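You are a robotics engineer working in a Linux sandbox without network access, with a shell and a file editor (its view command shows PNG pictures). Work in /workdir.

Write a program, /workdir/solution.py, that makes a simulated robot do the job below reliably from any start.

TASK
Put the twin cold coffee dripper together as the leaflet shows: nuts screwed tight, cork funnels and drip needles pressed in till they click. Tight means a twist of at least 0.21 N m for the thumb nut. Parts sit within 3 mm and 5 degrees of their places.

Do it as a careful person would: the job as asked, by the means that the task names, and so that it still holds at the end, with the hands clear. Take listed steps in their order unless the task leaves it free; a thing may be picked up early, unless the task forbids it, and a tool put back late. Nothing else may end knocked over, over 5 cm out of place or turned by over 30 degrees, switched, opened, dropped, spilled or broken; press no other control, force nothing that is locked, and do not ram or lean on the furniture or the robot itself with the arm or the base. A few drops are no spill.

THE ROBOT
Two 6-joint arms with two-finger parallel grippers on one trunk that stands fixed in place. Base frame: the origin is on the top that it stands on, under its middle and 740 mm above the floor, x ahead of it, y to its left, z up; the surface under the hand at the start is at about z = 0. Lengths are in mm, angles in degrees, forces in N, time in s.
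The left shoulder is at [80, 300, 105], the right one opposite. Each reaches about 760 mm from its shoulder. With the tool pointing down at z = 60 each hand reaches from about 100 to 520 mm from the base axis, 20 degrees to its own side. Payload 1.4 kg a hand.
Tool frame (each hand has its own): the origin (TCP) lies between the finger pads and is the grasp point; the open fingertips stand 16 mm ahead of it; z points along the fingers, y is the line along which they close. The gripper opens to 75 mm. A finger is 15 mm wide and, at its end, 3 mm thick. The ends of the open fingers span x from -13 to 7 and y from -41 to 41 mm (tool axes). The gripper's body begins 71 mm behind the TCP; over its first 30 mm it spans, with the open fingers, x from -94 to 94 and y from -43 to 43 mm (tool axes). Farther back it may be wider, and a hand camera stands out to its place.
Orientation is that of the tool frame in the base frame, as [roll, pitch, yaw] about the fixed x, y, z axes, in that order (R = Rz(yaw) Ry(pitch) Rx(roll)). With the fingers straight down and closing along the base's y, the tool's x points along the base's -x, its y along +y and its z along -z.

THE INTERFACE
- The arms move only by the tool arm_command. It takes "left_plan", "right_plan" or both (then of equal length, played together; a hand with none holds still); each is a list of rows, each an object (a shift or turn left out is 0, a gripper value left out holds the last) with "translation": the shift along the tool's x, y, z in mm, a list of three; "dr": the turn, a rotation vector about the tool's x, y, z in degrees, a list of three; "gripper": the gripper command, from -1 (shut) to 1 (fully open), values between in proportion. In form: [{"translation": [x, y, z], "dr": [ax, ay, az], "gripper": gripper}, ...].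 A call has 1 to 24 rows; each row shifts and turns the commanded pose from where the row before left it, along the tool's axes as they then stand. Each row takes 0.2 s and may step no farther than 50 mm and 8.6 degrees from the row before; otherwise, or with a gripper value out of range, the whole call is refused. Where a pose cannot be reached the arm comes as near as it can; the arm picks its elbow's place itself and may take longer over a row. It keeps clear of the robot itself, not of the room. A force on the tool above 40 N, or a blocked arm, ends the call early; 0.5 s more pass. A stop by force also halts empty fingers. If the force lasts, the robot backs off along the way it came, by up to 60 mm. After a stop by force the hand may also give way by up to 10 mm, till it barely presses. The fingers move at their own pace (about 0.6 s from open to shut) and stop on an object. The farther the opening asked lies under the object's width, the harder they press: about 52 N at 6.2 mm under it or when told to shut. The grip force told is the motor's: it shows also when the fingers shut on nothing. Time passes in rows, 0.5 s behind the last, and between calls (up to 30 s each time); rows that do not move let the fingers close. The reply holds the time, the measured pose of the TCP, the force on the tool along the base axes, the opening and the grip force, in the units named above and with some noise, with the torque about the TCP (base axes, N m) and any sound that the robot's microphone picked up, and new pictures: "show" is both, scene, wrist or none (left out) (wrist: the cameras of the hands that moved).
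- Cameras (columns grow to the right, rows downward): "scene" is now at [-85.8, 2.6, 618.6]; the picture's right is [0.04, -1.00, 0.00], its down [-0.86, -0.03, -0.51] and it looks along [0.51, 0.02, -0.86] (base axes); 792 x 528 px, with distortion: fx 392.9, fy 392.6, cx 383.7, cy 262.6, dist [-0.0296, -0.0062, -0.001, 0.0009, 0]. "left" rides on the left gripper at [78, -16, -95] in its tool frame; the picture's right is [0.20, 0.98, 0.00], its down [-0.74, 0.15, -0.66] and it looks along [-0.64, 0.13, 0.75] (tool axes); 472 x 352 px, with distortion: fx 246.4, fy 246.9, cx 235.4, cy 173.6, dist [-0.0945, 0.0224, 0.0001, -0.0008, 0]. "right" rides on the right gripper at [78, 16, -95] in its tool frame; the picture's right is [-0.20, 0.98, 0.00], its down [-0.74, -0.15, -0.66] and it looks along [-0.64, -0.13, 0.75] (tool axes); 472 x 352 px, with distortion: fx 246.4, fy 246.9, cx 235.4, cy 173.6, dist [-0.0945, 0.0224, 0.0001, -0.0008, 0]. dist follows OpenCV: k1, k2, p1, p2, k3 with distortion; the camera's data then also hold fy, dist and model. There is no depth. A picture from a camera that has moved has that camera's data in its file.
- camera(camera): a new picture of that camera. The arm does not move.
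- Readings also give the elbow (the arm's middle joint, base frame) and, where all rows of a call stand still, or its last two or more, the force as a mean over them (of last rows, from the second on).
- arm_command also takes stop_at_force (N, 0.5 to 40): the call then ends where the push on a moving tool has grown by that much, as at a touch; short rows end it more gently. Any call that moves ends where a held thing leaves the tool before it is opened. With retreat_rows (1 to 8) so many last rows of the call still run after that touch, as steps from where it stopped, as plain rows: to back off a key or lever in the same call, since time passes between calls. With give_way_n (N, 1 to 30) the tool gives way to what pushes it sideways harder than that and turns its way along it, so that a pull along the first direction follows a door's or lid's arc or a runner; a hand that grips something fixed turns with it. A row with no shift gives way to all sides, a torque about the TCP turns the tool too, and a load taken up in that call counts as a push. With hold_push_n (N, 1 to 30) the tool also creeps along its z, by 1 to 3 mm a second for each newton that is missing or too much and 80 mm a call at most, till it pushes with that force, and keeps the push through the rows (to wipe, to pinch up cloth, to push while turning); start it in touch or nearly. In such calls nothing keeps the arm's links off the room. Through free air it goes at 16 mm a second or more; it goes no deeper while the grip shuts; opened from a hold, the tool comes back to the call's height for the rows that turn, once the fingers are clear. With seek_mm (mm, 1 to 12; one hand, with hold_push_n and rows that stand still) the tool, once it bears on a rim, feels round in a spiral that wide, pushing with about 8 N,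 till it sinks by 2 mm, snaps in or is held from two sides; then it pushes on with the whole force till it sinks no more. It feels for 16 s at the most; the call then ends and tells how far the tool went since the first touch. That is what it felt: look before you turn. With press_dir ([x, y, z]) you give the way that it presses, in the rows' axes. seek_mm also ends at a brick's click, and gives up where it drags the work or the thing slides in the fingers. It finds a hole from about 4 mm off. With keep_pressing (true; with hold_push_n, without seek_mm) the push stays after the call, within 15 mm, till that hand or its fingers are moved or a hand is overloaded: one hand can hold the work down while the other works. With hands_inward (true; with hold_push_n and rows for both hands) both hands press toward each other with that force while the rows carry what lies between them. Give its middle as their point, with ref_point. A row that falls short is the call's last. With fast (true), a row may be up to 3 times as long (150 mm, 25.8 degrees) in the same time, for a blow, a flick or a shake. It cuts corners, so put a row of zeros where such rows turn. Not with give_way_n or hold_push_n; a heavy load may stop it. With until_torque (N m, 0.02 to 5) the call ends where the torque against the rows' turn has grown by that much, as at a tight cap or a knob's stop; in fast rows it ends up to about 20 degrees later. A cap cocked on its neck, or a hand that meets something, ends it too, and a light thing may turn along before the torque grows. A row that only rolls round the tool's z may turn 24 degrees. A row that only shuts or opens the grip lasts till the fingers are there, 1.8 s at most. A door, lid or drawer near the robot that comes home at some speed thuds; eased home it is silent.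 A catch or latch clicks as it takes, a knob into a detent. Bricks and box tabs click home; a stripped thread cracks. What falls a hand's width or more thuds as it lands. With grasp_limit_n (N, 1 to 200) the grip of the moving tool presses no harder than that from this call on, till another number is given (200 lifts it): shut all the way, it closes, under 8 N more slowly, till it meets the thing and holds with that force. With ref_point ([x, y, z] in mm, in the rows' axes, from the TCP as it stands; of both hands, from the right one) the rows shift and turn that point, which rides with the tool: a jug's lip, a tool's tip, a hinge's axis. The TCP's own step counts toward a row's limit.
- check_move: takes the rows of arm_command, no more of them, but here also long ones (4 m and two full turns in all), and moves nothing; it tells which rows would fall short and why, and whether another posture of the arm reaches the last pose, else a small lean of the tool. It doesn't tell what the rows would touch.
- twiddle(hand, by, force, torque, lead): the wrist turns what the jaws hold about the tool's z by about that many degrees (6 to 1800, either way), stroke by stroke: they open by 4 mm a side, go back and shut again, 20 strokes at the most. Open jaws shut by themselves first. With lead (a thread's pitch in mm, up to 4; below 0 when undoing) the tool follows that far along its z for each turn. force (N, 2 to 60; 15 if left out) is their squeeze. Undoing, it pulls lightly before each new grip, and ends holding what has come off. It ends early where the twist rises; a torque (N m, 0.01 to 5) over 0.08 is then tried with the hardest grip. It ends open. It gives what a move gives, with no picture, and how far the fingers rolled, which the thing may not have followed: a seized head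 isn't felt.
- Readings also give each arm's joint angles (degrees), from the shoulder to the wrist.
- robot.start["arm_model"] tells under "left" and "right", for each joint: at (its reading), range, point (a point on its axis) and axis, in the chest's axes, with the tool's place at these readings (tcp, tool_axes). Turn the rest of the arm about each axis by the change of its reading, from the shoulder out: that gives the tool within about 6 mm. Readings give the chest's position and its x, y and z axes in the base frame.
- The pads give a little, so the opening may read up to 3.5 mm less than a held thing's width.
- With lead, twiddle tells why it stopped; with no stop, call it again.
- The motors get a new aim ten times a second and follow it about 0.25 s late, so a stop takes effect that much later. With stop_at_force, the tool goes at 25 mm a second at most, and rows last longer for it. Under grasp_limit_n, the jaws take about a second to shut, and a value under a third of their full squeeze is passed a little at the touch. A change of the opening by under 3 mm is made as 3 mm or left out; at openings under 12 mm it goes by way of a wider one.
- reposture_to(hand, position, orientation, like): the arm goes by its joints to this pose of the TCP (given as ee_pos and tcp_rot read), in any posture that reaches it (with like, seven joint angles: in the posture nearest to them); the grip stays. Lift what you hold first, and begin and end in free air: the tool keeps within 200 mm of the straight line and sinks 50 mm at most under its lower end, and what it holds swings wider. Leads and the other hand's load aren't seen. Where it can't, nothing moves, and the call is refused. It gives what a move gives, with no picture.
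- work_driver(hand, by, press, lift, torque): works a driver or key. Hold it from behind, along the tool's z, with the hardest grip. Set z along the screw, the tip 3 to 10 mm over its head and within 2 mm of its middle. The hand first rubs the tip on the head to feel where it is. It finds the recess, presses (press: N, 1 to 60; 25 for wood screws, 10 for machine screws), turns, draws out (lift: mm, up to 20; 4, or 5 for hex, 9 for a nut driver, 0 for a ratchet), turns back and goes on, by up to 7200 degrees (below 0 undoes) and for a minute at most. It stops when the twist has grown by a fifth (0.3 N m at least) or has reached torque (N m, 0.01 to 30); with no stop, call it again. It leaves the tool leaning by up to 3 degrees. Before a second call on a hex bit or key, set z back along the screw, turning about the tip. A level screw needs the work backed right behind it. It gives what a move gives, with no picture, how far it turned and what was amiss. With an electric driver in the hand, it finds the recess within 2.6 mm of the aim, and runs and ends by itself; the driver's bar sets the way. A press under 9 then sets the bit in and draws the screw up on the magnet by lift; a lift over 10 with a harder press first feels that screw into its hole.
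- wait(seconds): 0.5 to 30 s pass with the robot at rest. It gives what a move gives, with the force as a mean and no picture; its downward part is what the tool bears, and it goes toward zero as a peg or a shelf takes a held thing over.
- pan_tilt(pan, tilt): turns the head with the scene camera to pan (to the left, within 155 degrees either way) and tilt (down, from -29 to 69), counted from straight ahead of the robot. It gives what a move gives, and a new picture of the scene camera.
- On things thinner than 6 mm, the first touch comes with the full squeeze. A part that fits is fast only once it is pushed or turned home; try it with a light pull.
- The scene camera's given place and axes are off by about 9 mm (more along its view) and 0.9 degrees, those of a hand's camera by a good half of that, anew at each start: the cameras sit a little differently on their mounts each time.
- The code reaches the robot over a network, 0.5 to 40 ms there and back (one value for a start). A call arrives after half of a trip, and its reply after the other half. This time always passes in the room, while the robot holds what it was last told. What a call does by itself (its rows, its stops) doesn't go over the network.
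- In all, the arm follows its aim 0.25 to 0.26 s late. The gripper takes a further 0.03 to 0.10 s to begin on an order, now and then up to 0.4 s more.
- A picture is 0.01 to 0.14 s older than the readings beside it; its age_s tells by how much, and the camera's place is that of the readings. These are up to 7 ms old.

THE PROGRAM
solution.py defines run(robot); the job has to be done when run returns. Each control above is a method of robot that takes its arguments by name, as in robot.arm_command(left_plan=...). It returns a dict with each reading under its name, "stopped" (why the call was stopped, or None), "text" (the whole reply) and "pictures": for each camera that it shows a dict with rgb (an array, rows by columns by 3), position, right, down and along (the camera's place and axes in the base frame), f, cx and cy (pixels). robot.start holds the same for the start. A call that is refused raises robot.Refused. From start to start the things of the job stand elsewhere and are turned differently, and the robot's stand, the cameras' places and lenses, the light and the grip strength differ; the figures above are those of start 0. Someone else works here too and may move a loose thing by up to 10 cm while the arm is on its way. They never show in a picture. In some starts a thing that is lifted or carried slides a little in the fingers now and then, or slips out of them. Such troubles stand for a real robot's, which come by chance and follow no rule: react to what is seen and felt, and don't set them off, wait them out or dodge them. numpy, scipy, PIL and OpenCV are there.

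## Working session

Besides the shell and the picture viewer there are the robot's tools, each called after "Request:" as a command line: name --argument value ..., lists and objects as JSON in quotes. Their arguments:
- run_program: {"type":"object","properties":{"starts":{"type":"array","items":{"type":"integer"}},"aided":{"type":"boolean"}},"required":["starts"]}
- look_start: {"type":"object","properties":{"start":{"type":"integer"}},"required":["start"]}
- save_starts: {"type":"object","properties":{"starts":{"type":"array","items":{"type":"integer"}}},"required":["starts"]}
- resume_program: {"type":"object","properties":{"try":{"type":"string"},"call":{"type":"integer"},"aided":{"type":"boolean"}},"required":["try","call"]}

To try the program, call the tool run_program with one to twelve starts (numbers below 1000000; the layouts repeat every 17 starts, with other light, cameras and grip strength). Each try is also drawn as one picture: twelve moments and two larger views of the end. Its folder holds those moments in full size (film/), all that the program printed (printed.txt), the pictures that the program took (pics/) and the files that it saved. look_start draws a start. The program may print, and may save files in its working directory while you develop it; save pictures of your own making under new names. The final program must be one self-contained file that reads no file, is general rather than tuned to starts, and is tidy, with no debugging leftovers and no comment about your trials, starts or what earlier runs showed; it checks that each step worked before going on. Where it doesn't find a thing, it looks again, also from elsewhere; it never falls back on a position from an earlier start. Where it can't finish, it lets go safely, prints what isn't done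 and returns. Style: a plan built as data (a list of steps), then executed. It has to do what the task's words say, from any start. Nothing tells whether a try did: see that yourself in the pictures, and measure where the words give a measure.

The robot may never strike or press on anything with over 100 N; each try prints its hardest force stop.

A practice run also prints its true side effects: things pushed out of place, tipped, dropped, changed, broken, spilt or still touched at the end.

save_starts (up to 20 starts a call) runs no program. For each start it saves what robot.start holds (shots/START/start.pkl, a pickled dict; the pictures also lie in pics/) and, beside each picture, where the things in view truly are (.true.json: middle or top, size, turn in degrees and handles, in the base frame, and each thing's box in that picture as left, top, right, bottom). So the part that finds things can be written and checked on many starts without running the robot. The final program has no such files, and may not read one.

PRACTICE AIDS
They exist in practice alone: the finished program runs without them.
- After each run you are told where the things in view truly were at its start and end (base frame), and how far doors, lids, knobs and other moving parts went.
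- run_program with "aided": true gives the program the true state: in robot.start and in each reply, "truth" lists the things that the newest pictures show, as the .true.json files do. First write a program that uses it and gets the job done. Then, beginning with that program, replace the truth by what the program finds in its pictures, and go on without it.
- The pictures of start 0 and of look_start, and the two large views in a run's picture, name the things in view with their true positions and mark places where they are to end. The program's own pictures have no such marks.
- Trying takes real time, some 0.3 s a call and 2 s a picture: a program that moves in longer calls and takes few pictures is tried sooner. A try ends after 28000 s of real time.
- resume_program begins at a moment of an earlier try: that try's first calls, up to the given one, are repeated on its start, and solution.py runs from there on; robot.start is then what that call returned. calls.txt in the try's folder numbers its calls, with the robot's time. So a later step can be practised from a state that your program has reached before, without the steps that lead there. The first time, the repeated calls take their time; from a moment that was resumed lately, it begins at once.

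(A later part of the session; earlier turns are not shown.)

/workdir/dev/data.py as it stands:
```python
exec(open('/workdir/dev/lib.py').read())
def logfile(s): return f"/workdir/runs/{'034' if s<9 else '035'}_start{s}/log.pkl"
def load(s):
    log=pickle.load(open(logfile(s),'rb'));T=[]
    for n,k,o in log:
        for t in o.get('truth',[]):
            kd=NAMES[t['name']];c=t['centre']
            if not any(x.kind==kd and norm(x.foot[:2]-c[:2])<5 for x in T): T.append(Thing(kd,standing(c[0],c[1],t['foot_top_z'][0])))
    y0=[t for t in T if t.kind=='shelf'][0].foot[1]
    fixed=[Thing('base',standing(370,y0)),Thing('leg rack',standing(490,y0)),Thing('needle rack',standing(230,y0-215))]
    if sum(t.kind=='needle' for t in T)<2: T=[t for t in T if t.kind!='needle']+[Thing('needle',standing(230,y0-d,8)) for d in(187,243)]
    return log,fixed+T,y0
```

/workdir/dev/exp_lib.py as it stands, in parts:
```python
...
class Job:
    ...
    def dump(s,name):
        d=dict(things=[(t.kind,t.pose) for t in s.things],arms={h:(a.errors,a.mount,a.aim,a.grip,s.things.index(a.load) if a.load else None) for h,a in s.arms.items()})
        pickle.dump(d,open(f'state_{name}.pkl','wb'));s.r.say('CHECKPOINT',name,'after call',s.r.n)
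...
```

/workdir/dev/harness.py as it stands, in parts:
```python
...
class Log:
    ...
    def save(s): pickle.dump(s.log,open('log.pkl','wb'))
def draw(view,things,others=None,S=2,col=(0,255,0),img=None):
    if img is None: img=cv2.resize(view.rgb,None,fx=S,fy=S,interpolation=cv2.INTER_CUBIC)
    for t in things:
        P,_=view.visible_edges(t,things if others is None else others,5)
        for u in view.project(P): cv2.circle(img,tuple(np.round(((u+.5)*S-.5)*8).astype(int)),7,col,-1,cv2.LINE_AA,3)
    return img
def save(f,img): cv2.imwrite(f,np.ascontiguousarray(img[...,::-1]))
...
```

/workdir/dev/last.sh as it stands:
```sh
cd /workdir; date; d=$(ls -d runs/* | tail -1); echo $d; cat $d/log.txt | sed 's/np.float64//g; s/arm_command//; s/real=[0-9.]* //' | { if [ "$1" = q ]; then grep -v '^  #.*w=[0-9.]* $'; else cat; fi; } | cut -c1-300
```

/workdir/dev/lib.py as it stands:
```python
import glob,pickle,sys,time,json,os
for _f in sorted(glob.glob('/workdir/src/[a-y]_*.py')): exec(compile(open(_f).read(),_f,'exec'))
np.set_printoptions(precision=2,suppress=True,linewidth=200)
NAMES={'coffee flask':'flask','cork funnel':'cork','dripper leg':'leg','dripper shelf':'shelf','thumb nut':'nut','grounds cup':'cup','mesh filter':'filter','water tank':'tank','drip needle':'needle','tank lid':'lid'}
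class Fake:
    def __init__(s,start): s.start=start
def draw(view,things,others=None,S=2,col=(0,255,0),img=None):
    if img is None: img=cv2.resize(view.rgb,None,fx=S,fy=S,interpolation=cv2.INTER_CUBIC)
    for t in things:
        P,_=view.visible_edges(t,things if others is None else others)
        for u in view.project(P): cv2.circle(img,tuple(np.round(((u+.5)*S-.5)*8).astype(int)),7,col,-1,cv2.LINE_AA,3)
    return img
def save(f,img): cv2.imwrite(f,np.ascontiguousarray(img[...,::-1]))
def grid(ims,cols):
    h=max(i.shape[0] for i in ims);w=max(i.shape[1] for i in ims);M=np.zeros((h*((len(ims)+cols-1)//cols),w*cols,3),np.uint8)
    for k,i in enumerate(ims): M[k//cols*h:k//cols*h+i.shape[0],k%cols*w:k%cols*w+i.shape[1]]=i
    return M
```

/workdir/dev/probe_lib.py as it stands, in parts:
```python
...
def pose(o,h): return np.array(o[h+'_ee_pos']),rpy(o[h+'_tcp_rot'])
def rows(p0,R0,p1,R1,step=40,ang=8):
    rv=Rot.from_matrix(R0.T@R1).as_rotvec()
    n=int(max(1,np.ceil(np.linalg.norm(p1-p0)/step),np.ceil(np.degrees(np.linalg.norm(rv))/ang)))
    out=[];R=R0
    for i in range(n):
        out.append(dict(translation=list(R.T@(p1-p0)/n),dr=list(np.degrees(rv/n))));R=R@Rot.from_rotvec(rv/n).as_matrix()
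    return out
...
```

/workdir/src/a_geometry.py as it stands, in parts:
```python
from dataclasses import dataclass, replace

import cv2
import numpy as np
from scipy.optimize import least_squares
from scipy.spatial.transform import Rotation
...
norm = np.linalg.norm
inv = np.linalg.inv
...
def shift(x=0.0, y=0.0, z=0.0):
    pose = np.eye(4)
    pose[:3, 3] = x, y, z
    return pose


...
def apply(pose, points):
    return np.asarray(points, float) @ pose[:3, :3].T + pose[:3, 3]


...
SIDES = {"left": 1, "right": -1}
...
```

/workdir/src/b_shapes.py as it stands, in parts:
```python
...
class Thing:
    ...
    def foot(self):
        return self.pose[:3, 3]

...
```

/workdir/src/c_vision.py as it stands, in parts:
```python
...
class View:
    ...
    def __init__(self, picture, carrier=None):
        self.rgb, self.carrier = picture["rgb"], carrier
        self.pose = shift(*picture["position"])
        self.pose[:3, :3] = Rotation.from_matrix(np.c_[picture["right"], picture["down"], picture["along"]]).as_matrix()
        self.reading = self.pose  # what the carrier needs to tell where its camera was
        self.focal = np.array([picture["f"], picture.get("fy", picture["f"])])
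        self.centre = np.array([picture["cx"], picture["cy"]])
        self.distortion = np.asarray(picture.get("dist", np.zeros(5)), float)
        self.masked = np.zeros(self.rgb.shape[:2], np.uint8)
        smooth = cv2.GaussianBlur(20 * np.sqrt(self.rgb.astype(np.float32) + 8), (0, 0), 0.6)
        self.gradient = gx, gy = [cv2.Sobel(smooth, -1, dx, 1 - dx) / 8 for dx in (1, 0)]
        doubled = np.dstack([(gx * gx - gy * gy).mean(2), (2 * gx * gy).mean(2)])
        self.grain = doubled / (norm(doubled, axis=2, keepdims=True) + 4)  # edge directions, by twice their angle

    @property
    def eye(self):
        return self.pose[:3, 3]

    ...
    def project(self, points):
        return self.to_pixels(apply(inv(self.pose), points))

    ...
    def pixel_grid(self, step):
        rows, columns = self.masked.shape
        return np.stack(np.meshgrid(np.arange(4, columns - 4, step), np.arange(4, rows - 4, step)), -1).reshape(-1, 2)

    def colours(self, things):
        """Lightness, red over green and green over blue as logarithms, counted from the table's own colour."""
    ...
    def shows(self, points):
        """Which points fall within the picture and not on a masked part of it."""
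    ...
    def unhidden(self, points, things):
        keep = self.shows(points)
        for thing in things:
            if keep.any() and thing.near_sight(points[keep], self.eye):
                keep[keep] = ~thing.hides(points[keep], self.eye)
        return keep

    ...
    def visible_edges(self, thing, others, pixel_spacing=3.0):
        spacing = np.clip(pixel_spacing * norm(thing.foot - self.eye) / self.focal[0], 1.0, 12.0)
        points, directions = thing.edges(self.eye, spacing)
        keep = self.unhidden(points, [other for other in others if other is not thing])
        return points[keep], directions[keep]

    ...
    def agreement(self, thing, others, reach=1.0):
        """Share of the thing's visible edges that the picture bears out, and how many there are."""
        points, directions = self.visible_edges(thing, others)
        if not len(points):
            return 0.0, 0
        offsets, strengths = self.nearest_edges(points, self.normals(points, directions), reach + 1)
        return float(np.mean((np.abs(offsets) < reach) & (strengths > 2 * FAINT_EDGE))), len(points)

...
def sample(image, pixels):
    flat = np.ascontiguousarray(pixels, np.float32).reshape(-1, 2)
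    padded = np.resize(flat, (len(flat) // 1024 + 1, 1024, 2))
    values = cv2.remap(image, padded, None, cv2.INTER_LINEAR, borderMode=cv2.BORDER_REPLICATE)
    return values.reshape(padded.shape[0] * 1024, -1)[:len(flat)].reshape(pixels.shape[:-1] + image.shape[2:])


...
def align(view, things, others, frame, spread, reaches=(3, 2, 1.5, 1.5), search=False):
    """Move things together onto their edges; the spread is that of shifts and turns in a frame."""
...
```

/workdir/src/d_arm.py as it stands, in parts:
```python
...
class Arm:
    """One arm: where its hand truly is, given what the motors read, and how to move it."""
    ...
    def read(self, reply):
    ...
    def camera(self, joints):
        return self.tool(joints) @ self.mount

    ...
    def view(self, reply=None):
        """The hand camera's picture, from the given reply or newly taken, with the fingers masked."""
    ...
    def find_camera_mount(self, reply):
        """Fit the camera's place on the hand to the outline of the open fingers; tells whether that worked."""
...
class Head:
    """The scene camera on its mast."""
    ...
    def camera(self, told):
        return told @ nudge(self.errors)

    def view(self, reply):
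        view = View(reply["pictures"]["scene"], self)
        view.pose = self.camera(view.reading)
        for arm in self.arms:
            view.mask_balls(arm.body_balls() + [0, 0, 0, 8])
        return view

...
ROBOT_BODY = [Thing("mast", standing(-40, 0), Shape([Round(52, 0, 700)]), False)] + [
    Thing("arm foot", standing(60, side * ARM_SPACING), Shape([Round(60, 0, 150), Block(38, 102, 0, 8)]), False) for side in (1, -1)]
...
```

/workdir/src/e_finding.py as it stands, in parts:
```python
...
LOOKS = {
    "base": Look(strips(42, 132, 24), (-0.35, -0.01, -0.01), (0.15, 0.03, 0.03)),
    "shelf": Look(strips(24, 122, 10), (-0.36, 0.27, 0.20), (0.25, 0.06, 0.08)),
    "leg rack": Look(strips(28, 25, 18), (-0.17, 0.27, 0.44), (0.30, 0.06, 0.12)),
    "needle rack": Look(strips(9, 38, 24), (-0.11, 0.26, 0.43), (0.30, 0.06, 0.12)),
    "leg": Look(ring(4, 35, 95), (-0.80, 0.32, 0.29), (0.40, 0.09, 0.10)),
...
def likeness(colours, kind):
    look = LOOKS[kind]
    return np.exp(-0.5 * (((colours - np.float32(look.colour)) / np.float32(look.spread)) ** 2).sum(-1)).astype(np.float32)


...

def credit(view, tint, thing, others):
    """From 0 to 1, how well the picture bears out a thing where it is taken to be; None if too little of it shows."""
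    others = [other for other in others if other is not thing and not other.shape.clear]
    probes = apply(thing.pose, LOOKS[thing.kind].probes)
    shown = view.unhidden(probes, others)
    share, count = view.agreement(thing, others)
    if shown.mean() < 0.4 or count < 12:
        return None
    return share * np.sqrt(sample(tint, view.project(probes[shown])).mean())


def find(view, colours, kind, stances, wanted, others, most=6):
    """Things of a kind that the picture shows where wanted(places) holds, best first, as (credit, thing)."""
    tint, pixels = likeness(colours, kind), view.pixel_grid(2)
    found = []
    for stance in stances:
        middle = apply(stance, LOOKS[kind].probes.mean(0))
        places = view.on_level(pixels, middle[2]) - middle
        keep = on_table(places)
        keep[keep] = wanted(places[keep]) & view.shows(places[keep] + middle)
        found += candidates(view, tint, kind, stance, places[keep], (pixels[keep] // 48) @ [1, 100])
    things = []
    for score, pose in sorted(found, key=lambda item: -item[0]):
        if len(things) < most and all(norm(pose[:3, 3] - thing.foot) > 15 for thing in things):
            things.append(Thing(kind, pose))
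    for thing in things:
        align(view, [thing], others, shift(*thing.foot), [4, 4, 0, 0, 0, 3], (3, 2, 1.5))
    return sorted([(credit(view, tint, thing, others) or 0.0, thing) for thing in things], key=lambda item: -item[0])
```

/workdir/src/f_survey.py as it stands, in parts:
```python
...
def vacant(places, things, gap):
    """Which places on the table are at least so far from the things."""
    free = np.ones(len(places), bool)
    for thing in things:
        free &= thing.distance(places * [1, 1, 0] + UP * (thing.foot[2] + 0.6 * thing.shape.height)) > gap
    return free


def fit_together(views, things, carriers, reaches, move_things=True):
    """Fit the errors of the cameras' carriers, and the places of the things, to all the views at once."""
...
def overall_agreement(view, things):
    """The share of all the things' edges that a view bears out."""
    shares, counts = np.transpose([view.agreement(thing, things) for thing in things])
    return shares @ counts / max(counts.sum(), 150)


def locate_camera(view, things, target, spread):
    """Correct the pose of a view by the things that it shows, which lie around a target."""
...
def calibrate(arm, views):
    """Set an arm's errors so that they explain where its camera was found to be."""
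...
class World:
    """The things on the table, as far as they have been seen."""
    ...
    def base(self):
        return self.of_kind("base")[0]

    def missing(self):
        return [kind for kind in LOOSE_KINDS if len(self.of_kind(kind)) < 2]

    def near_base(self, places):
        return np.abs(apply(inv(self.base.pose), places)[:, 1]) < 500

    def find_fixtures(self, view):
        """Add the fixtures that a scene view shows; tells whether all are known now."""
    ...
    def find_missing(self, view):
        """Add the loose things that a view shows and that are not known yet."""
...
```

View /tmp/a.png

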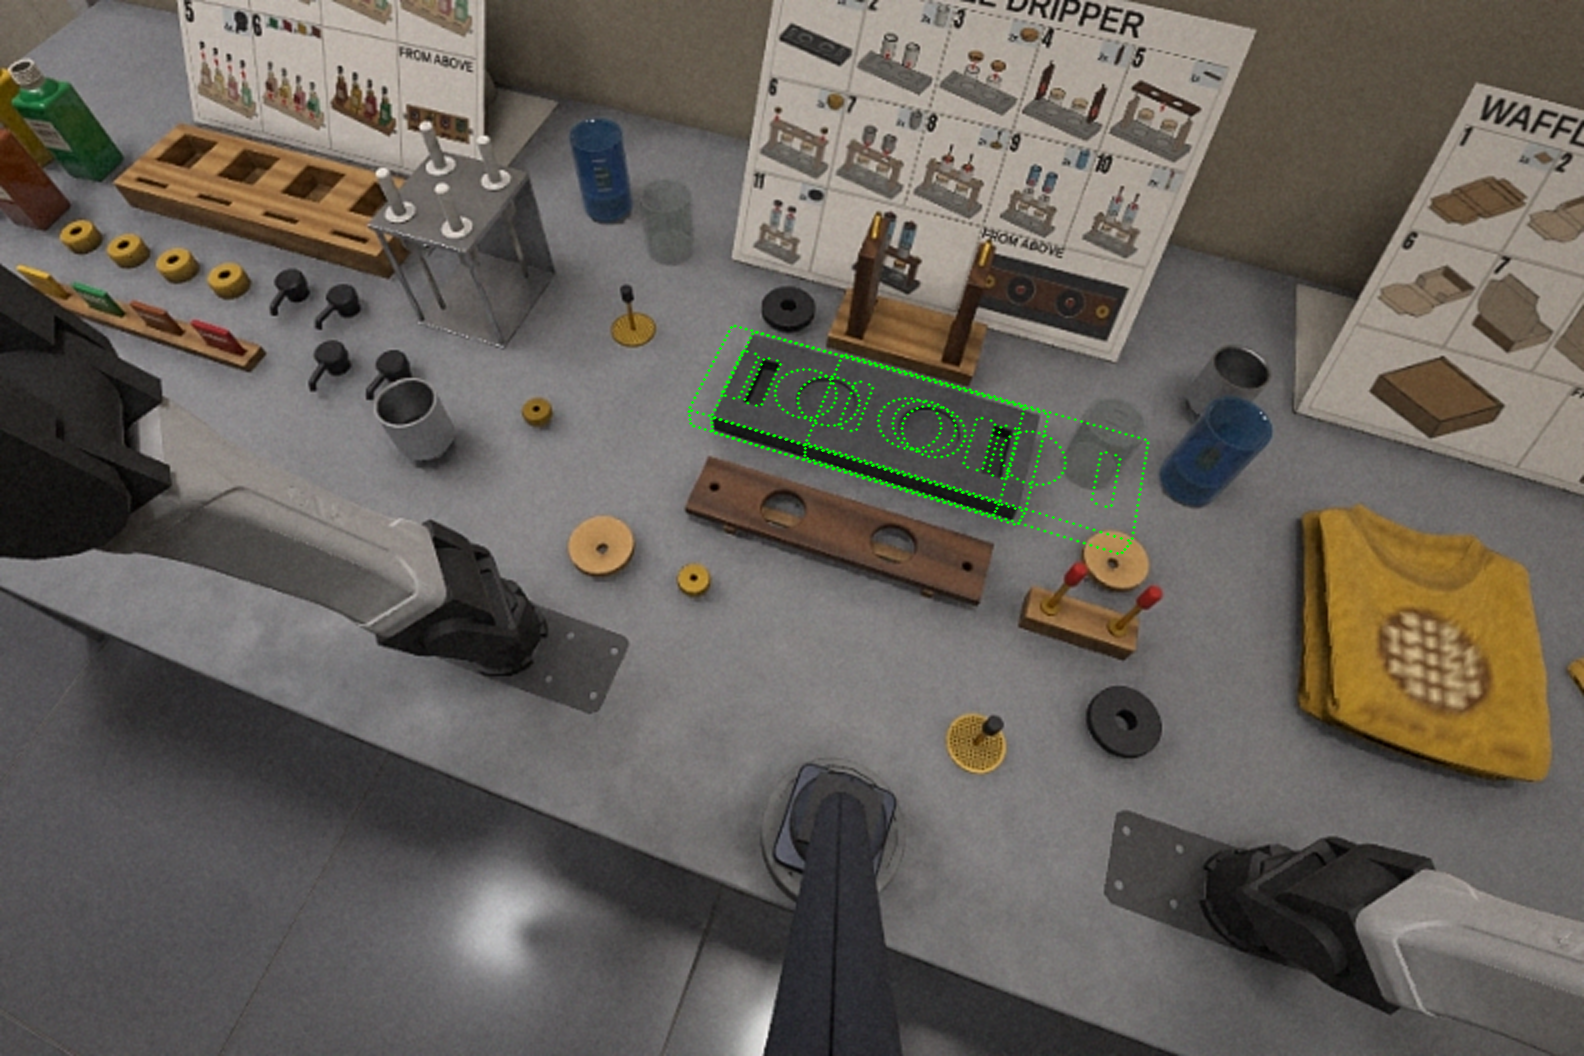

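```bash
cd /workdir && cat >> dev/data.py <<'E'
def calibrated(s):
    "arms, head, world things (from surv pkl + truth for the rest), views"
    log,T,y0=load(s);d=pickle.load(open(f'/workdir/dev/surv{s}.pkl','rb'))
    rb=Fake(log[0][2]);arms={h:Arm(rb,h) for h in SIDES};head=Head(rb,list(arms.values()));head.errors=d['head']
    for h,a in arms.items(): a.errors,a.mount=d['arms'][h]
    W=[Thing(k,p) for k,p in d['things']];G=W[0].pose@inv(T[0].pose)
    for t in T:
        t.pose=G@t.pose
        if not any(norm(x.foot[:2]-t.foot[:2])<15 and x.kind==t.kind for x in W): W=[x for x in W if x.kind not in LOOSE_KINDS or norm(x.foot[:2]-t.foot[:2])>15]+[t]
    V=[]
    for n,k,o in log[1:]:
        if 'left_ee_pos' in o:
            for a in arms.values(): a.read(o)
        if n in('camera','pan_tilt'): V.append(head.view(o))
        elif n=='arm_command':
            for h in o.get('pictures',{}): V.append(arms[h].view(o))
    return arms,head,W,V
E
cat > /tmp/m.py <<'E'
exec(open('/workdir/dev/data.py').read())
ims={'cup':[],'flask':[]}
for s in (0,1,2,3,4,5,6,7,8,9,10,11,13,14,15,16):
    arms,head,W,V=calibrated(s)
    for v in V[4:]:
        for t in W:
            if t.kind in ims and norm(t.foot-v.eye)<270 and v.shows(apply(t.pose,t.shape.surface)).all() and len(ims[t.kind])<10:
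                align(v,[t],W,t.pose,[4,4,0,0,0,0],search=True)
                c=v.project(t.foot+[0,0,35]).astype(int);S=3
                a=cv2.resize(v.rgb,None,fx=S,fy=S,interpolation=cv2.INTER_CUBIC);b=draw(v,[t],W,S)
                cr=lambda im:np.pad(im,((200,200),(200,200),(0,0)))[c[1]*S+40:c[1]*S+360,c[0]*S+40:c[0]*S+360]
                ims[t.kind].append(np.vstack([cr(a),cr(b)]))
save('/tmp/a.png',grid(ims['cup'][:5]+ims['flask'][:5],5))
E
python3 /tmp/m.py
```

```text
(no output)
```

View /tmp/a.png

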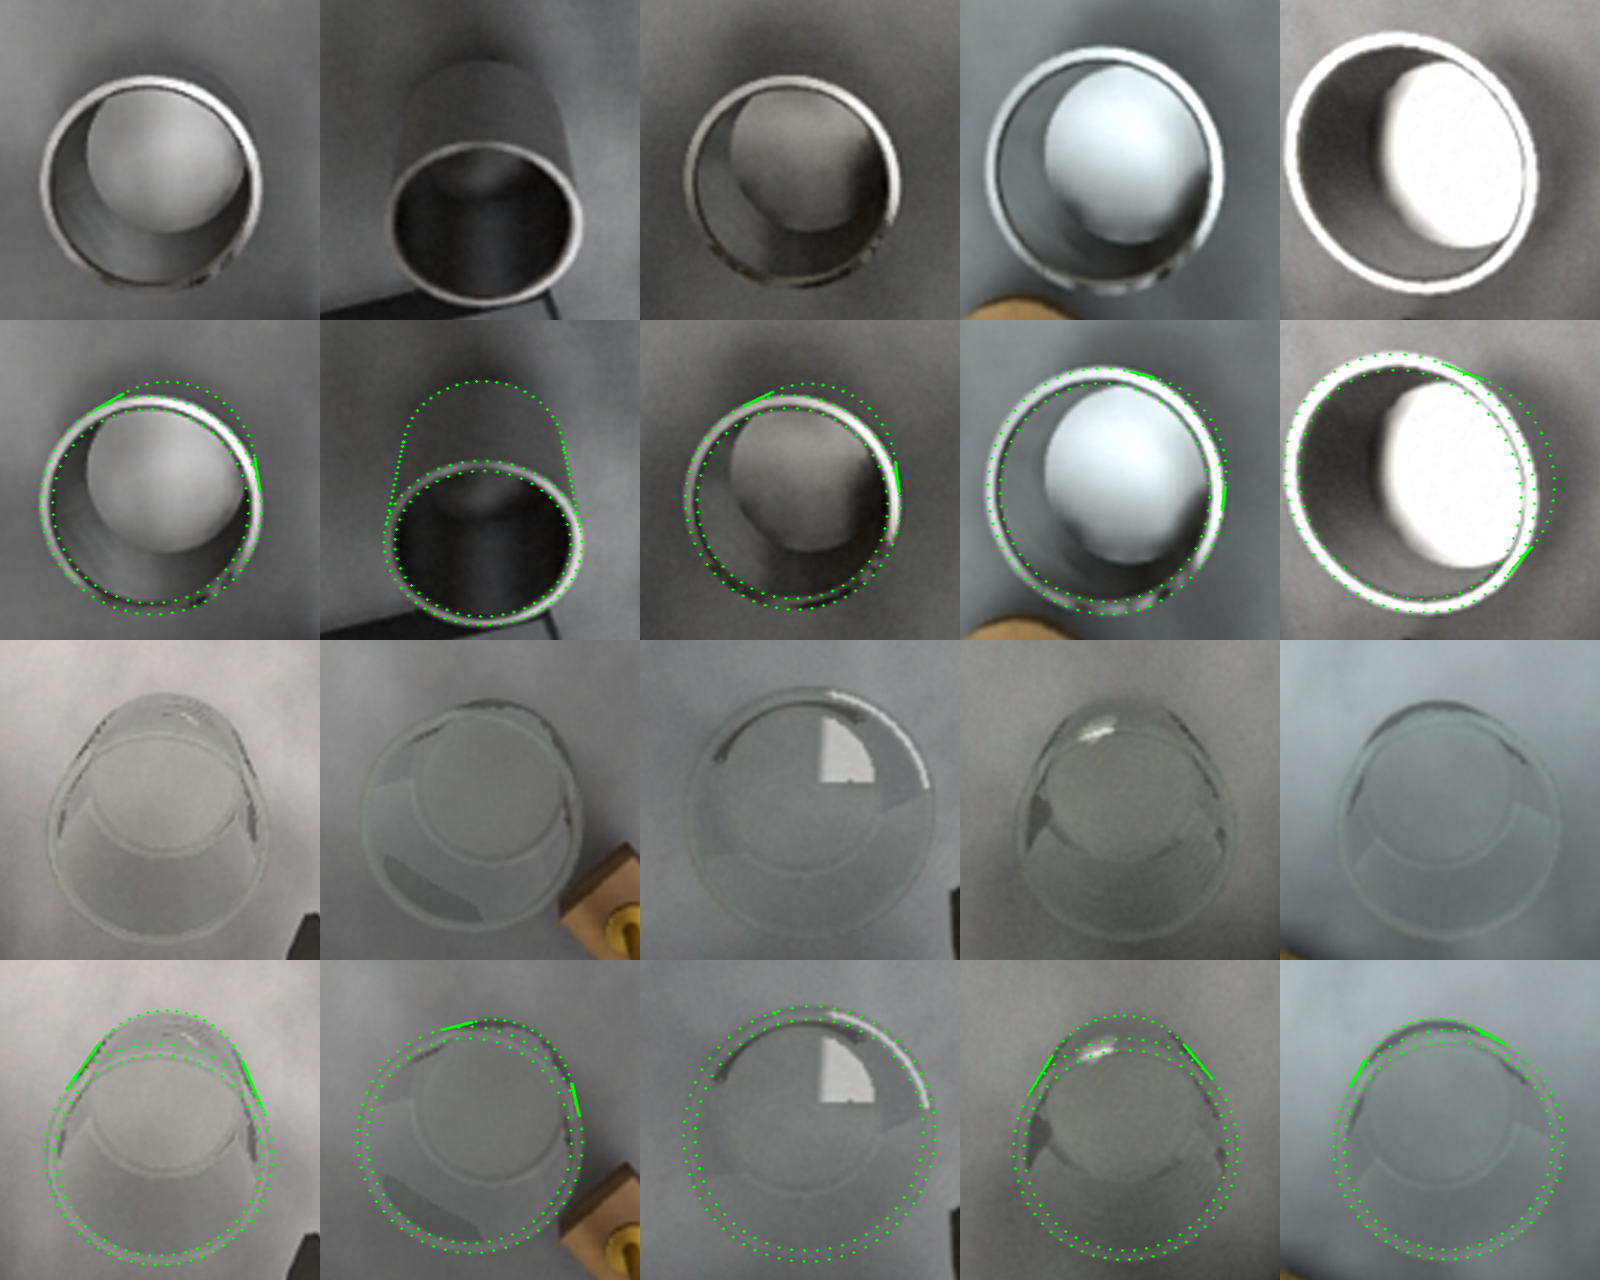

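```bash
cd /workdir && cat > /tmp/m.py <<'E'
exec(open('/workdir/dev/data.py').read())
ims=[]
for s in (0,1,2,3,4,5,6,7,8,9,10,11,13,14,15,16):
    arms,head,W,V=calibrated(s)
    n=0
    for v in V[4:]+V[:1]:
        for t in W:
            if t.kind=='flask' and (norm(t.foot-v.eye)<270 and n<1 or v is V[0] and s<4) and v.shows(apply(t.pose,t.shape.surface)).all():
                n+=1
                c=v.project(t.foot+[0,0,35]).astype(int);S=2
                r,g,b=cv2.split(cv2.GaussianBlur(20*np.sqrt(v.rgb.astype(np.float32)+8),(0,0),1.0))
                ch=g-(r+b)/2;ch=np.clip(128+(ch-np.median(ch))*25,0,255).astype(np.uint8)
                a=cv2.resize(v.rgb,None,fx=S,fy=S,interpolation=cv2.INTER_CUBIC);b=cv2.resize(np.dstack([ch]*3),None,fx=S,fy=S,interpolation=cv2.INTER_CUBIC)
                cr=lambda im:np.pad(im,((200,200),(200,200),(0,0)))[c[1]*S+100:c[1]*S+300,c[0]*S+100:c[0]*S+300]
                ims.append(np.vstack([cr(a),cr(b)]))
save('/tmp/a.png',grid(ims[:16],8))
E
python3 /tmp/m.py
```

```text
(no output)
```

View /tmp/a.png

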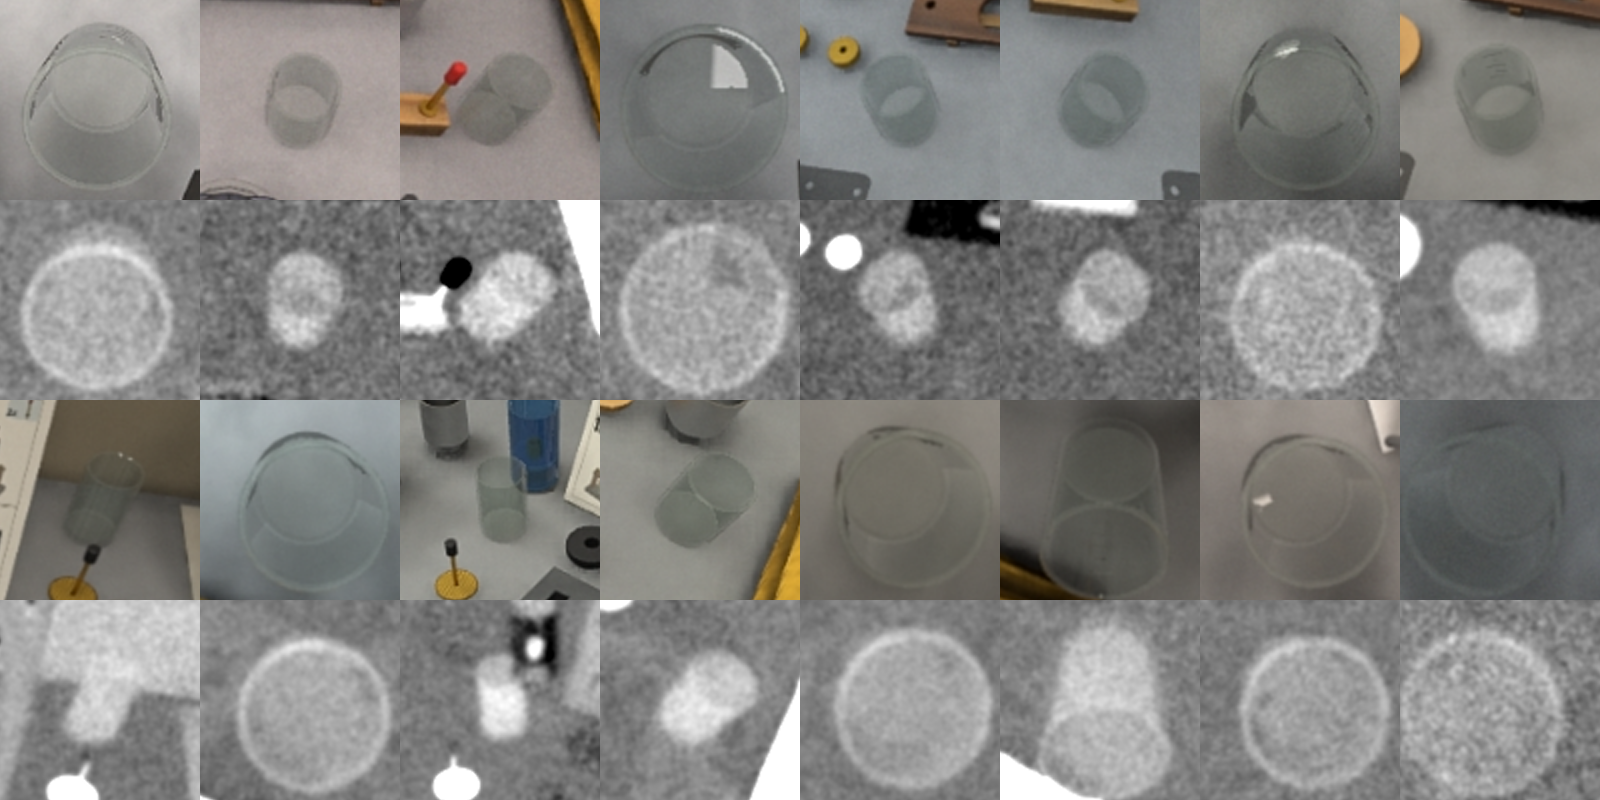

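```bash
cd /workdir && python3 - <<'E'
import re
p='src/a_geometry.py';s=open(p).read()
s=s.replace("from dataclasses import dataclass, replace\n","from copy import copy\nfrom dataclasses import dataclass, replace\n").replace("from scipy.optimize","from scipy import ndimage\nfrom scipy.optimize")
open(p,'w').write(s)
p='src/c_vision.py';s=open(p).read()
s=s.replace('''        smooth = cv2.GaussianBlur(20 * np.sqrt(self.rgb.astype(np.float32) + 8), (0, 0), 0.6)
        self.gradient = gx, gy = [cv2.Sobel(smooth, -1, dx, 1 - dx) / 8 for dx in (1, 0)]
        doubled = np.dstack([(gx * gx - gy * gy).mean(2), (2 * gx * gy).mean(2)])
        self.grain = doubled / (norm(doubled, axis=2, keepdims=True) + 4)  # edge directions, by twice their angle
''','''        self.take_edges(cv2.GaussianBlur(self.levels(), (0, 0), 0.6))

    def levels(self):
        """The picture on a scale where the grain is about the same in light and shade."""
        return 20 * np.sqrt(self.rgb.astype(np.float32) + 8)

    def take_edges(self, image):
        self.gradient = gx, gy = [cv2.Sobel(image, -1, dx, 1 - dx) / 8 for dx in (1, 0)]
        doubled = np.dstack([(gx * gx - gy * gy).mean(2), (2 * gx * gy).mean(2)])
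        self.grain = doubled / (norm(doubled, axis=2, keepdims=True) + 4)  # edge directions, by twice their angle

    def suited_to(self, kind):
        """This view, or for the glass flask one whose edges are mostly those of its green tint."""
        if kind != "flask":
            return self
        levels, view = self.levels(), copy(self)
        green = cv2.GaussianBlur(levels @ np.float32([-0.5, 1, -0.5]), (0, 0), 1.0)
        green = cv2.GaussianBlur(np.clip(green - np.median(green), -4, 7), (0, 0), 1.2)
        view.take_edges(np.dstack([8 * green, cv2.GaussianBlur(levels.mean(2), (0, 0), 0.6) / 2]))
        return view
''')
open(p,'w').write(s)
p='src/e_finding.py';s=open(p).read()
s=s.replace('''    tint, pixels = likeness(colours, kind), view.pixel_grid(2)
''','''    view, tint, pixels = view.suited_to(kind), likeness(colours, kind), view.pixel_grid(2)
''')
s=s.replace('''    for thing in things:
        align(view, [thing], others, shift(*thing.foot), [4, 4, 0, 0, 0, 3], (3, 2, 1.5))
    return sorted([(credit(view, tint, thing, others) or 0.0, thing) for thing in things], key=lambda item: -item[0])
''','''    return sorted([(refit(view, tint, thing, others) or 0.0, thing) for thing in things], key=lambda item: -item[0])
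''')
s=s.replace('''def credit(view, tint, thing, others):
    """From 0 to 1, how well the picture bears out a thing where it is taken to be; None if too little of it shows."""
    others = [other for other in others if other is not thing and not other.shape.clear]
    probes = apply(thing.pose, LOOKS[thing.kind].probes)
    shown = view.unhidden(probes, others)
    share, count = view.agreement(thing, others)
    if shown.mean() < 0.4 or count < 12:
        return None
    return share * np.sqrt(sample(tint, view.project(probes[shown])).mean())
''','''def refit(view, tint, thing, others, spread=4.0):
    """Move a thing onto its edges, and tell from 0 to 1 how well the picture bears it out; None if too little of it shows."""
    others = [other for other in others if other is not thing and not other.shape.clear]
    probes = LOOKS[thing.kind].probes
    shown = view.unhidden(apply(thing.pose, probes), others)
    if shown.mean() < 0.4 or len(view.visible_edges(thing, others)[0]) < 12:
        return None
    level = thing.foot[2]
    align(view, [thing], others, shift(*thing.foot), [spread, spread, spread * thing.shape.extent / 60, 0, 0, 3 * (not thing.shape.round)],
          (4, 3, 2, 1.5), search=spread > 4)
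    credit = view.agreement(thing, others)[0] * np.sqrt(sample(tint, view.project(apply(thing.pose, probes[shown]))).mean())
    sight = apply(thing.pose, probes.mean(0)) - view.eye
    thing.pose = shift(*sight * (level - thing.foot[2]) / min(sight[2], -50)) @ thing.pose
    return credit
''')
open(p,'w').write(s)
E
cat > dev/t5.py <<'E'
exec(open('/workdir/dev/data.py').read())
for s in map(int,sys.argv[1:]):
    log,T,y0=load(s);rb=Fake(log[0][2]);arms={h:Arm(rb,h) for h in SIDES};head=Head(rb,list(arms.values()));t0=time.time()
    for a in arms.values(): assert a.find_camera_mount(rb.start)
    W=World();SV=[];V={h:[] for h in arms}
    for n,k,o in log[1:]:
        if 'left_ee_pos' in o:
            for a in arms.values(): a.read(o)
        if n in('camera','pan_tilt'): SV.append(head.view(o))
        elif n=='arm_command':
            for h in o.get('pictures',{}): V[h].append(arms[h].view(o))
    v=SV[0];ok=W.find_fixtures(v);fit_together([v],W.things,[head],(3,2,1.5));W.find_missing(v);fit_together([v],W.things,[head],(3,2,1.5))
    ag=[]
    for h,a in arms.items():
        done=[]
        for w in V[h][:3]:
            w.pose=a.camera(w.reading);tg=W.base.foot+[0,0,20]
            locate_camera(w,W.things,tg,[9,9,6,1.5,1.5,1.5] if done else [26,26,14,4,4,4]);ag.append(overall_agreement(w,W.things))
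            if ag[-1]>.3: done.append(w);calibrate(a,done)
        a.done=done
    VV=[v]+sum([a.done for a in arms.values()],[])
    fit_together(VV,W.things,[head,*arms.values()],(4,3,2,2,1.5,1.5))
    pickle.dump(dict(arms={h:(a.errors,a.mount) for h,a in arms.items()},head=head.errors,things=[(t.kind,t.pose) for t in W.things]),open(f'/workdir/dev/surv{s}.pkl','wb'))
    arms,head,TT,V=calibrated(s);F=[t for t in TT if t.kind not in LOOSE_KINDS]
    VV=[V[0]]+[x for h in arms for x in [y for y in V if y.carrier is arms[h]][:3]];C=[x.colours(TT) for x in VV];rows=[]
    for kind in LOOSE_KINDS:
        H=[]
        for x,c in zip(VV,C):
            for sc,t in find(x,c,kind,[np.eye(4)],lambda p:W.near_base(p)&vacant(p,F+ROBOT_BODY,12),F):
                if sc>.25 and all(norm(t.foot-u.foot)>10 for u in H): H.append(t)
        SS=[(x.suited_to(kind),likeness(c,kind)) for x,c in zip(VV,C)]
        for t in H:
            true=any(u.kind==kind and norm(u.foot-t.foot)<8 for u in TT)
            cr=[refit(x,ti,copy(t),[u for u in TT if norm(u.foot-t.foot)>25],2) for x,ti in SS]
            rows.append((kind,true,t.foot[:2]-[0,y0],cr,[norm(x.eye-t.foot) for x in VV]))
    pickle.dump(rows,open(f'/workdir/dev/hints{s}.pkl','wb'));print(s,ok,W.missing(),np.array(ag),time.time()-t0,flush=True)
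E
export OMP_NUM_THREADS=1 OPENBLAS_NUM_THREADS=1 && (python3 dev/t5.py 12 0 1 2 3 4 5 6 7 > /tmp/o1.txt 2>&1 & python3 dev/t5.py 16 8 9 10 11 13 14 15 > /tmp/o2.txt 2>&1; wait; cat /tmp/o1.txt /tmp/o2.txt | sed 's/np.float64//g' | cut -c1-330)
```

```text
12 True ['cup'] [0.87 0.77 0.83 0.82 0.86 0.82] 17.830011129379272
0 True ['cup'] [0.87 0.89 0.86 0.82 0.85 0.88] 18.930785655975342
1 True ['nut'] [0.79 0.79 0.8  0.78 0.85 0.81] 21.88628125190735
2 True ['nut', 'cup', 'flask'] [0.84 0.88 0.88 0.83 0.87 0.87] 20.1338529586792
3 True ['nut'] [0.84 0.88 0.81 0.83 0.84 0.88] 18.24735116958618
4 True [] [0.81 0.78 0.73 0.81 0.84 0.86] 17.190401315689087
5 True ['filter', 'cup', 'flask'] [0.83 0.87 0.8  0.85 0.81 0.85] 16.92181921005249
6 True ['cup', 'flask'] [0.8  0.83 0.84 0.85 0.88 0.84] 16.168067693710327
7 True ['filter', 'cup', 'flask'] [0.82 0.85 0.79 0.77 0.77 0.78] 15.739988565444946
16 True ['flask'] [0.87 0.87 0.78 0.83 0.83 0.88] 18.87390160560608
8 True ['nut', 'cup'] [0.85 0.87 0.85 0.81 0.81 0.8 ] 20.7301983833313
9 True ['nut', 'cup'] [0.84 0.87 0.79 0.79 0.75 0.82] 17.42873978614807
10 True ['lid'] [0.86 0.86 0.89 0.75 0.81 0.75] 19.21538519859314
11 True ['cup'] [0.88 0.88 0.87 0.86 0.9  0.89] 21.359880685806274
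13 True ['cork'] [0.87 0.88 0.81 0.83 0.81 0.9 ] 17.105398178100586
14 True ['cork'] [0.83 0.81 0.7  0.82 0.82 0.82] 16.544334411621094
15 True ['cup'] [0.85 0.85 0.81 0.84 0.86 0.83] 18.145823001861572
```

```bash
cd /workdir && cat > /tmp/m.py <<'E'
import pickle,numpy as np
R=[(s,)+r for s in range(17) for r in pickle.load(open(f'/workdir/dev/hints{s}.pkl','rb'))]
def sc(cr):
    c=[x for x in cr if x is not None];return np.mean(c) if c else 0,len(c)
f=lambda cr:' '.join('--' if x is None else f'{int(x*100):2d}' for x in cr)
for kind in ("tank", "cork", "filter", "lid", "nut", "cup", "flask"):
    T=sorted([r for r in R if r[1]==kind and r[2]],key=lambda r:sc(r[4])[0]);F=sorted([r for r in R if r[1]==kind and not r[2]],key=lambda r:-sc(r[4])[0])
    print(kind,len(T),len(F),'median',round(sc(T[len(T)//2][4])[0],2))
    for r in T[:4]: print('   T',r[0],r[3].round(),f(r[4]))
    for r in F[:7]: print('   F',r[0],r[3].round(),f(r[4]))
E
python3 /tmp/m.py
```

```text
tank 34 25 median 0.59
   T 14 [ 462. -220.] 60 -- -- --  0 -- --
   T 12 [560. 386.] 59 -- -- -- -- -- 34
   T 2 [ 331. -329.] 55 -- 41 -- -- -- --
   T 3 [ 487. -251.] 48 -- -- -- -- -- --
   F 3 [557. 279.] 35 63 -- -- 41 40 --
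   F 16 [ 588. -277.] 62 -- 16 -- -- -- --
   F 0 [540. 319.] 31 -- -- -- -- -- --
   F 11 [ 550. -336.] 42 -- -- 16 -- -- --
   F 7 [ 541. -363.] 14 -- 30 41 -- -- --
   F 3 [591. 295.] 36 -- -- -- 15 32 --
   F 13 [546. 376.] 36 -- -- -- -- 19 --
cork 32 30 median 0.76
   T 14 [ 632. -271.] 68 -- 38 -- -- -- --
   T 3 [ 394. -209.] 70 -- -- 88 29 -- --
   T 1 [ 613. -294.] 72 -- -- 56 -- -- --
   T 7 [350. 211.] 78 55 -- -- -- 71 64
   F 13 [ 80. 206.] -- -- -- -- -- 49 --
   F 6 [161. 336.] 33 -- -- -- 37 -- --
   F 9 [ 278. -488.] 33 -- -- -- -- -- --
   F 1 [ 623. -288.] 30 -- -- 30 -- -- --
   F 14 [ 286. -503.] 29 -- -- -- -- -- --
   F 7 [ 274. -486.] 29 -- -- -- -- -- --
   F 15 [ 289. -491.] 28 -- -- -- -- -- --
filter 34 84 median 0.81
   T 4 [ 675. -281.] 75 -- --  1 -- -- --
   T 5 [570. 370.]  0 39 -- -- -- 93 --
   T 8 [ 623. -278.] 78 -- 34 36 -- -- --
   T 14 [270. 224.] 88 41  6 -- -- 67 --
   F 6 [ 282. -475.] 51 -- 34 -- -- -- --
   F 14 [ 247. -489.] 41 -- -- -- -- -- --
   F 15 [ 234. -485.] 40 -- -- -- -- -- --
   F 13 [ 290. -459.] 40 -- -- -- -- -- --
   F 1 [ 233. -461.] 40 -- -- -- -- -- --
   F 3 [ 240. -479.] 38 -- -- -- -- -- --
   F 5 [ 237. -490.] 38 -- -- -- -- -- --
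lid 34 189 median 0.84
   T 10 [ 640. -282.] 54 -- -- -- -- -- --
   T 7 [236. 356.] 84 -- -- -- -- 58 49
   T 3 [ 613. -308.] 81 -- 54 -- -- -- --
   T 16 [497. 318.] 94 97 -- -- -- 12 --
   F 11 [  74. -345.] -- -- -- -- 38 -- --
   F 15 [536. 257.] 28 -- -- -- -- -- 37
   F 5 [606. -99.] 18 -- 29 45 -- -- --
   F 13 [251. 474.] 28 -- -- -- -- 33 --
   F 15 [252. 489.] 20 -- -- -- -- 39 --
   F 14 [418. 169.] 30 -- 25 -- 37 27 --
   F 15 [445. 433.] 26 -- 41 -- -- 20 --
nut 31 133 median 0.71
   T 15 [309. 285.] 84 --  0 -- --  0  0
   T 13 [218. 188.] 83  2  1 -- -- -- --
   T 4 [357. 225.] 71  0  0 -- --  7 88
   T 7 [228. 201.] 88 10  5 -- -- -- --
   F 3 [ 136. -333.] 65 -- -- -- -- -- --
   F 3 [ 145. -316.] 61 -- -- -- -- -- --
   F 16 [ 404. -483.] 55 -- -- -- -- -- --
   F 11 [126.  34.] 48 56 -- -- 58 50 52
   F 11 [ 160. -167.] 43 -- 54 -- 52 50 --
   F 0 [241. 359.] 49 -- -- -- -- -- --
   F 14 [ 257. -480.] 47 -- -- -- -- -- --
cup 32 258 median 0.55
   T 7 [388. 291.] 41 -- -- -- -- 32 39
   T 12 [ 508. -294.] 39 -- -- -- -- -- --
   T 6 [ 473. -298.] 40 -- 25 -- 56 -- --
   T 15 [513. 387.] 37 -- -- -- -- 54 --
   F 16 [ 129. -299.] 47 -- -- -- -- -- --
   F 6 [376. 439.] 46 -- -- -- -- -- --
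   F 15 [ 51. -66.] 45 -- -- -- -- -- --
   F 9 [ 304. -223.] 46 -- -- -- -- 42 --
   F 3 [ 318. -327.] 41 -- -- -- -- -- --
   F 14 [ 139. -285.] 41 -- -- -- -- -- --
   F 7 [ 297. -303.] 41 -- -- -- -- -- --
flask 30 8 median 0.46
   T 9 [ 303. -223.] 55 -- -- -- -- 15 --
   T 8 [ 318. -246.] 38 -- -- 33 -- -- --
   T 10 [ 292. -299.] 36 -- -- -- -- -- --
   T 12 [ 400. -192.] 41 -- 33 45 25 45 --
   F 3 [471. 253.] 52 21 43 -- 53 34 --
   F 13 [175. 427.] -- -- -- -- -- 23 --
   F 16 [279. 396.]  3 -- 43 -- -- 24 --
   F 13 [  80. -188.] 15 -- -- -- -- 32 --
   F 2 [112.  82.]  1 14 -- -- 26 41 --
   F 4 [ 182. -124.] 24 -- 30  6 17 21 --
   F 9 [ 350. -225.] 25 -- -- -- --  3 --
```

```bash
cd /workdir && cat > /tmp/m.py <<'E'
exec(open('/workdir/dev/data.py').read())
ims=[]
for s,kind,p in ((15,'nut',(309,285)),(13,'nut',(218,188)),(4,'nut',(357,225)),(7,'nut',(228,201)),(16,'lid',(497,318)),(9,'flask',(303,-223))):
    arms,head,TT,V=calibrated(s);y0=TT[0].foot[1]
    VV=[V[0]]+[x for h in arms for x in [y for y in V if y.carrier is arms[h]][:3]]
    t=min([t for t in TT if t.kind==kind],key=lambda t:norm(t.foot[:2]-[p[0],p[1]+y0]));n=0
    for v in VV[1:]:
        if v.shows(t.foot[None])[0] and n<2:
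            c=refit(v.suited_to(kind),likeness(v.colours(TT),kind),copy(t),TT,2)
            if c is not None and c<.2:
                im=draw(v,TT,TT,1);im[v.masked>0]//=2;cv2.circle(im,tuple(v.project(t.foot).astype(int)),25,(255,0,0),1);ims.append(im);n+=1
save('/tmp/a.png',grid(ims[:9],3))
E
python3 /tmp/m.py
```

```text
(no output)
```

View /tmp/a.png

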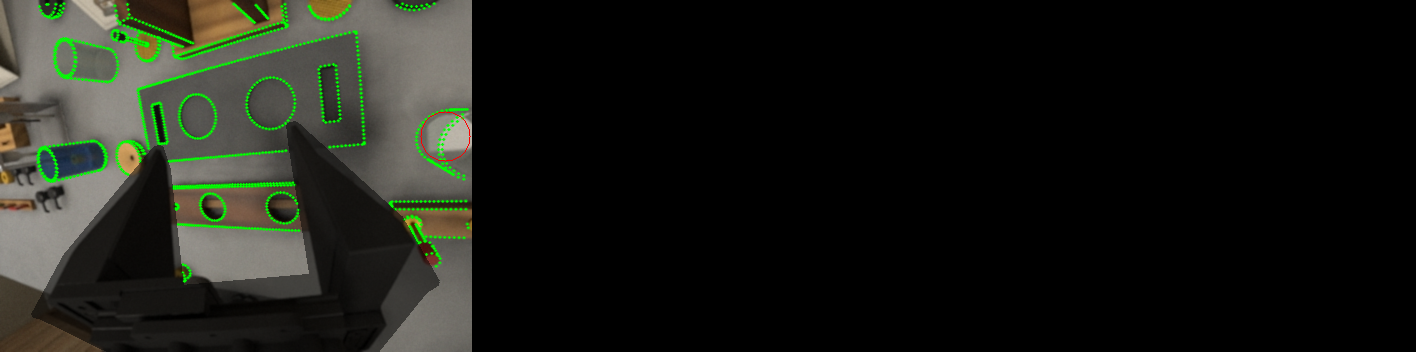

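```bash
cd /workdir && cat > /tmp/m.py <<'E'
exec(open('/workdir/dev/data.py').read())
for s,kind,p in ((15,'nut',(309,285)),(13,'nut',(218,188)),(4,'nut',(357,225)),(7,'nut',(228,201)),(16,'lid',(497,318))):
    arms,head,TT,V=calibrated(s);y0=load(s)[2]
    VV=[V[0]]+[x for h in arms for x in [y for y in V if y.carrier is arms[h]][:3]]
    t=min([t for t in TT if t.kind==kind],key=lambda t:norm(t.foot[:2]-[p[0],p[1]+y0]));print(s,t.foot-[0,y0,0],p)
    for v in VV:
        u=copy(t);c=refit(v.suited_to(kind),likeness(v.colours(TT),kind),u,[x for x in TT if x is not t],2);print('  ',c,u.foot-t.foot)
E
python3 /tmp/m.py | grep -v None
```

```text
15 [309.  285.3  -0. ] (309, 285)
   0.84806657 [-0.1  -0.12  0.  ]
   5.04711e-06 [-0.38 -0.76  0.  ]
   4.7044628e-07 [-1.02  0.23  0.  ]
   7.0112274e-06 [-0.41 -0.81 -0.  ]
13 [217.57 187.25  -0.  ] (218, 188)
   0.83045554 [ 0.41  0.27 -0.  ]
   0.028456237 [-0.35  0.02 -0.  ]
   0.012535444 [-0.08  0.03 -0.  ]
4 [356.59 225.11   0.  ] (357, 225)
   0.68841064 [ 0.55 -0.08 -0.  ]
   0.009223866 [-0.25 -0.03  0.  ]
   0.0054404493 [0.04 0.02 0.  ]
   0.07664327 [ 0.05 -0.64 -0.  ]
   0.8823767 [0.02 0.84 0.  ]
7 [228.14 201.08  -0.  ] (228, 201)
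   0.88307744 [ 0.19  0.14 -0.  ]
   0.104128934 [ 0.07  0.07 -0.  ]
   0.05720373 [-0.18 -0.44  0.  ]
16 [496.86 317.65   0.  ] (497, 318)
   0.9441032 [ 0.06  0.26 -0.  ]
   0.9763133 [-0.07  0.51  0.  ]
   0.12420439 [-1.09 -0.2   0.  ]
```

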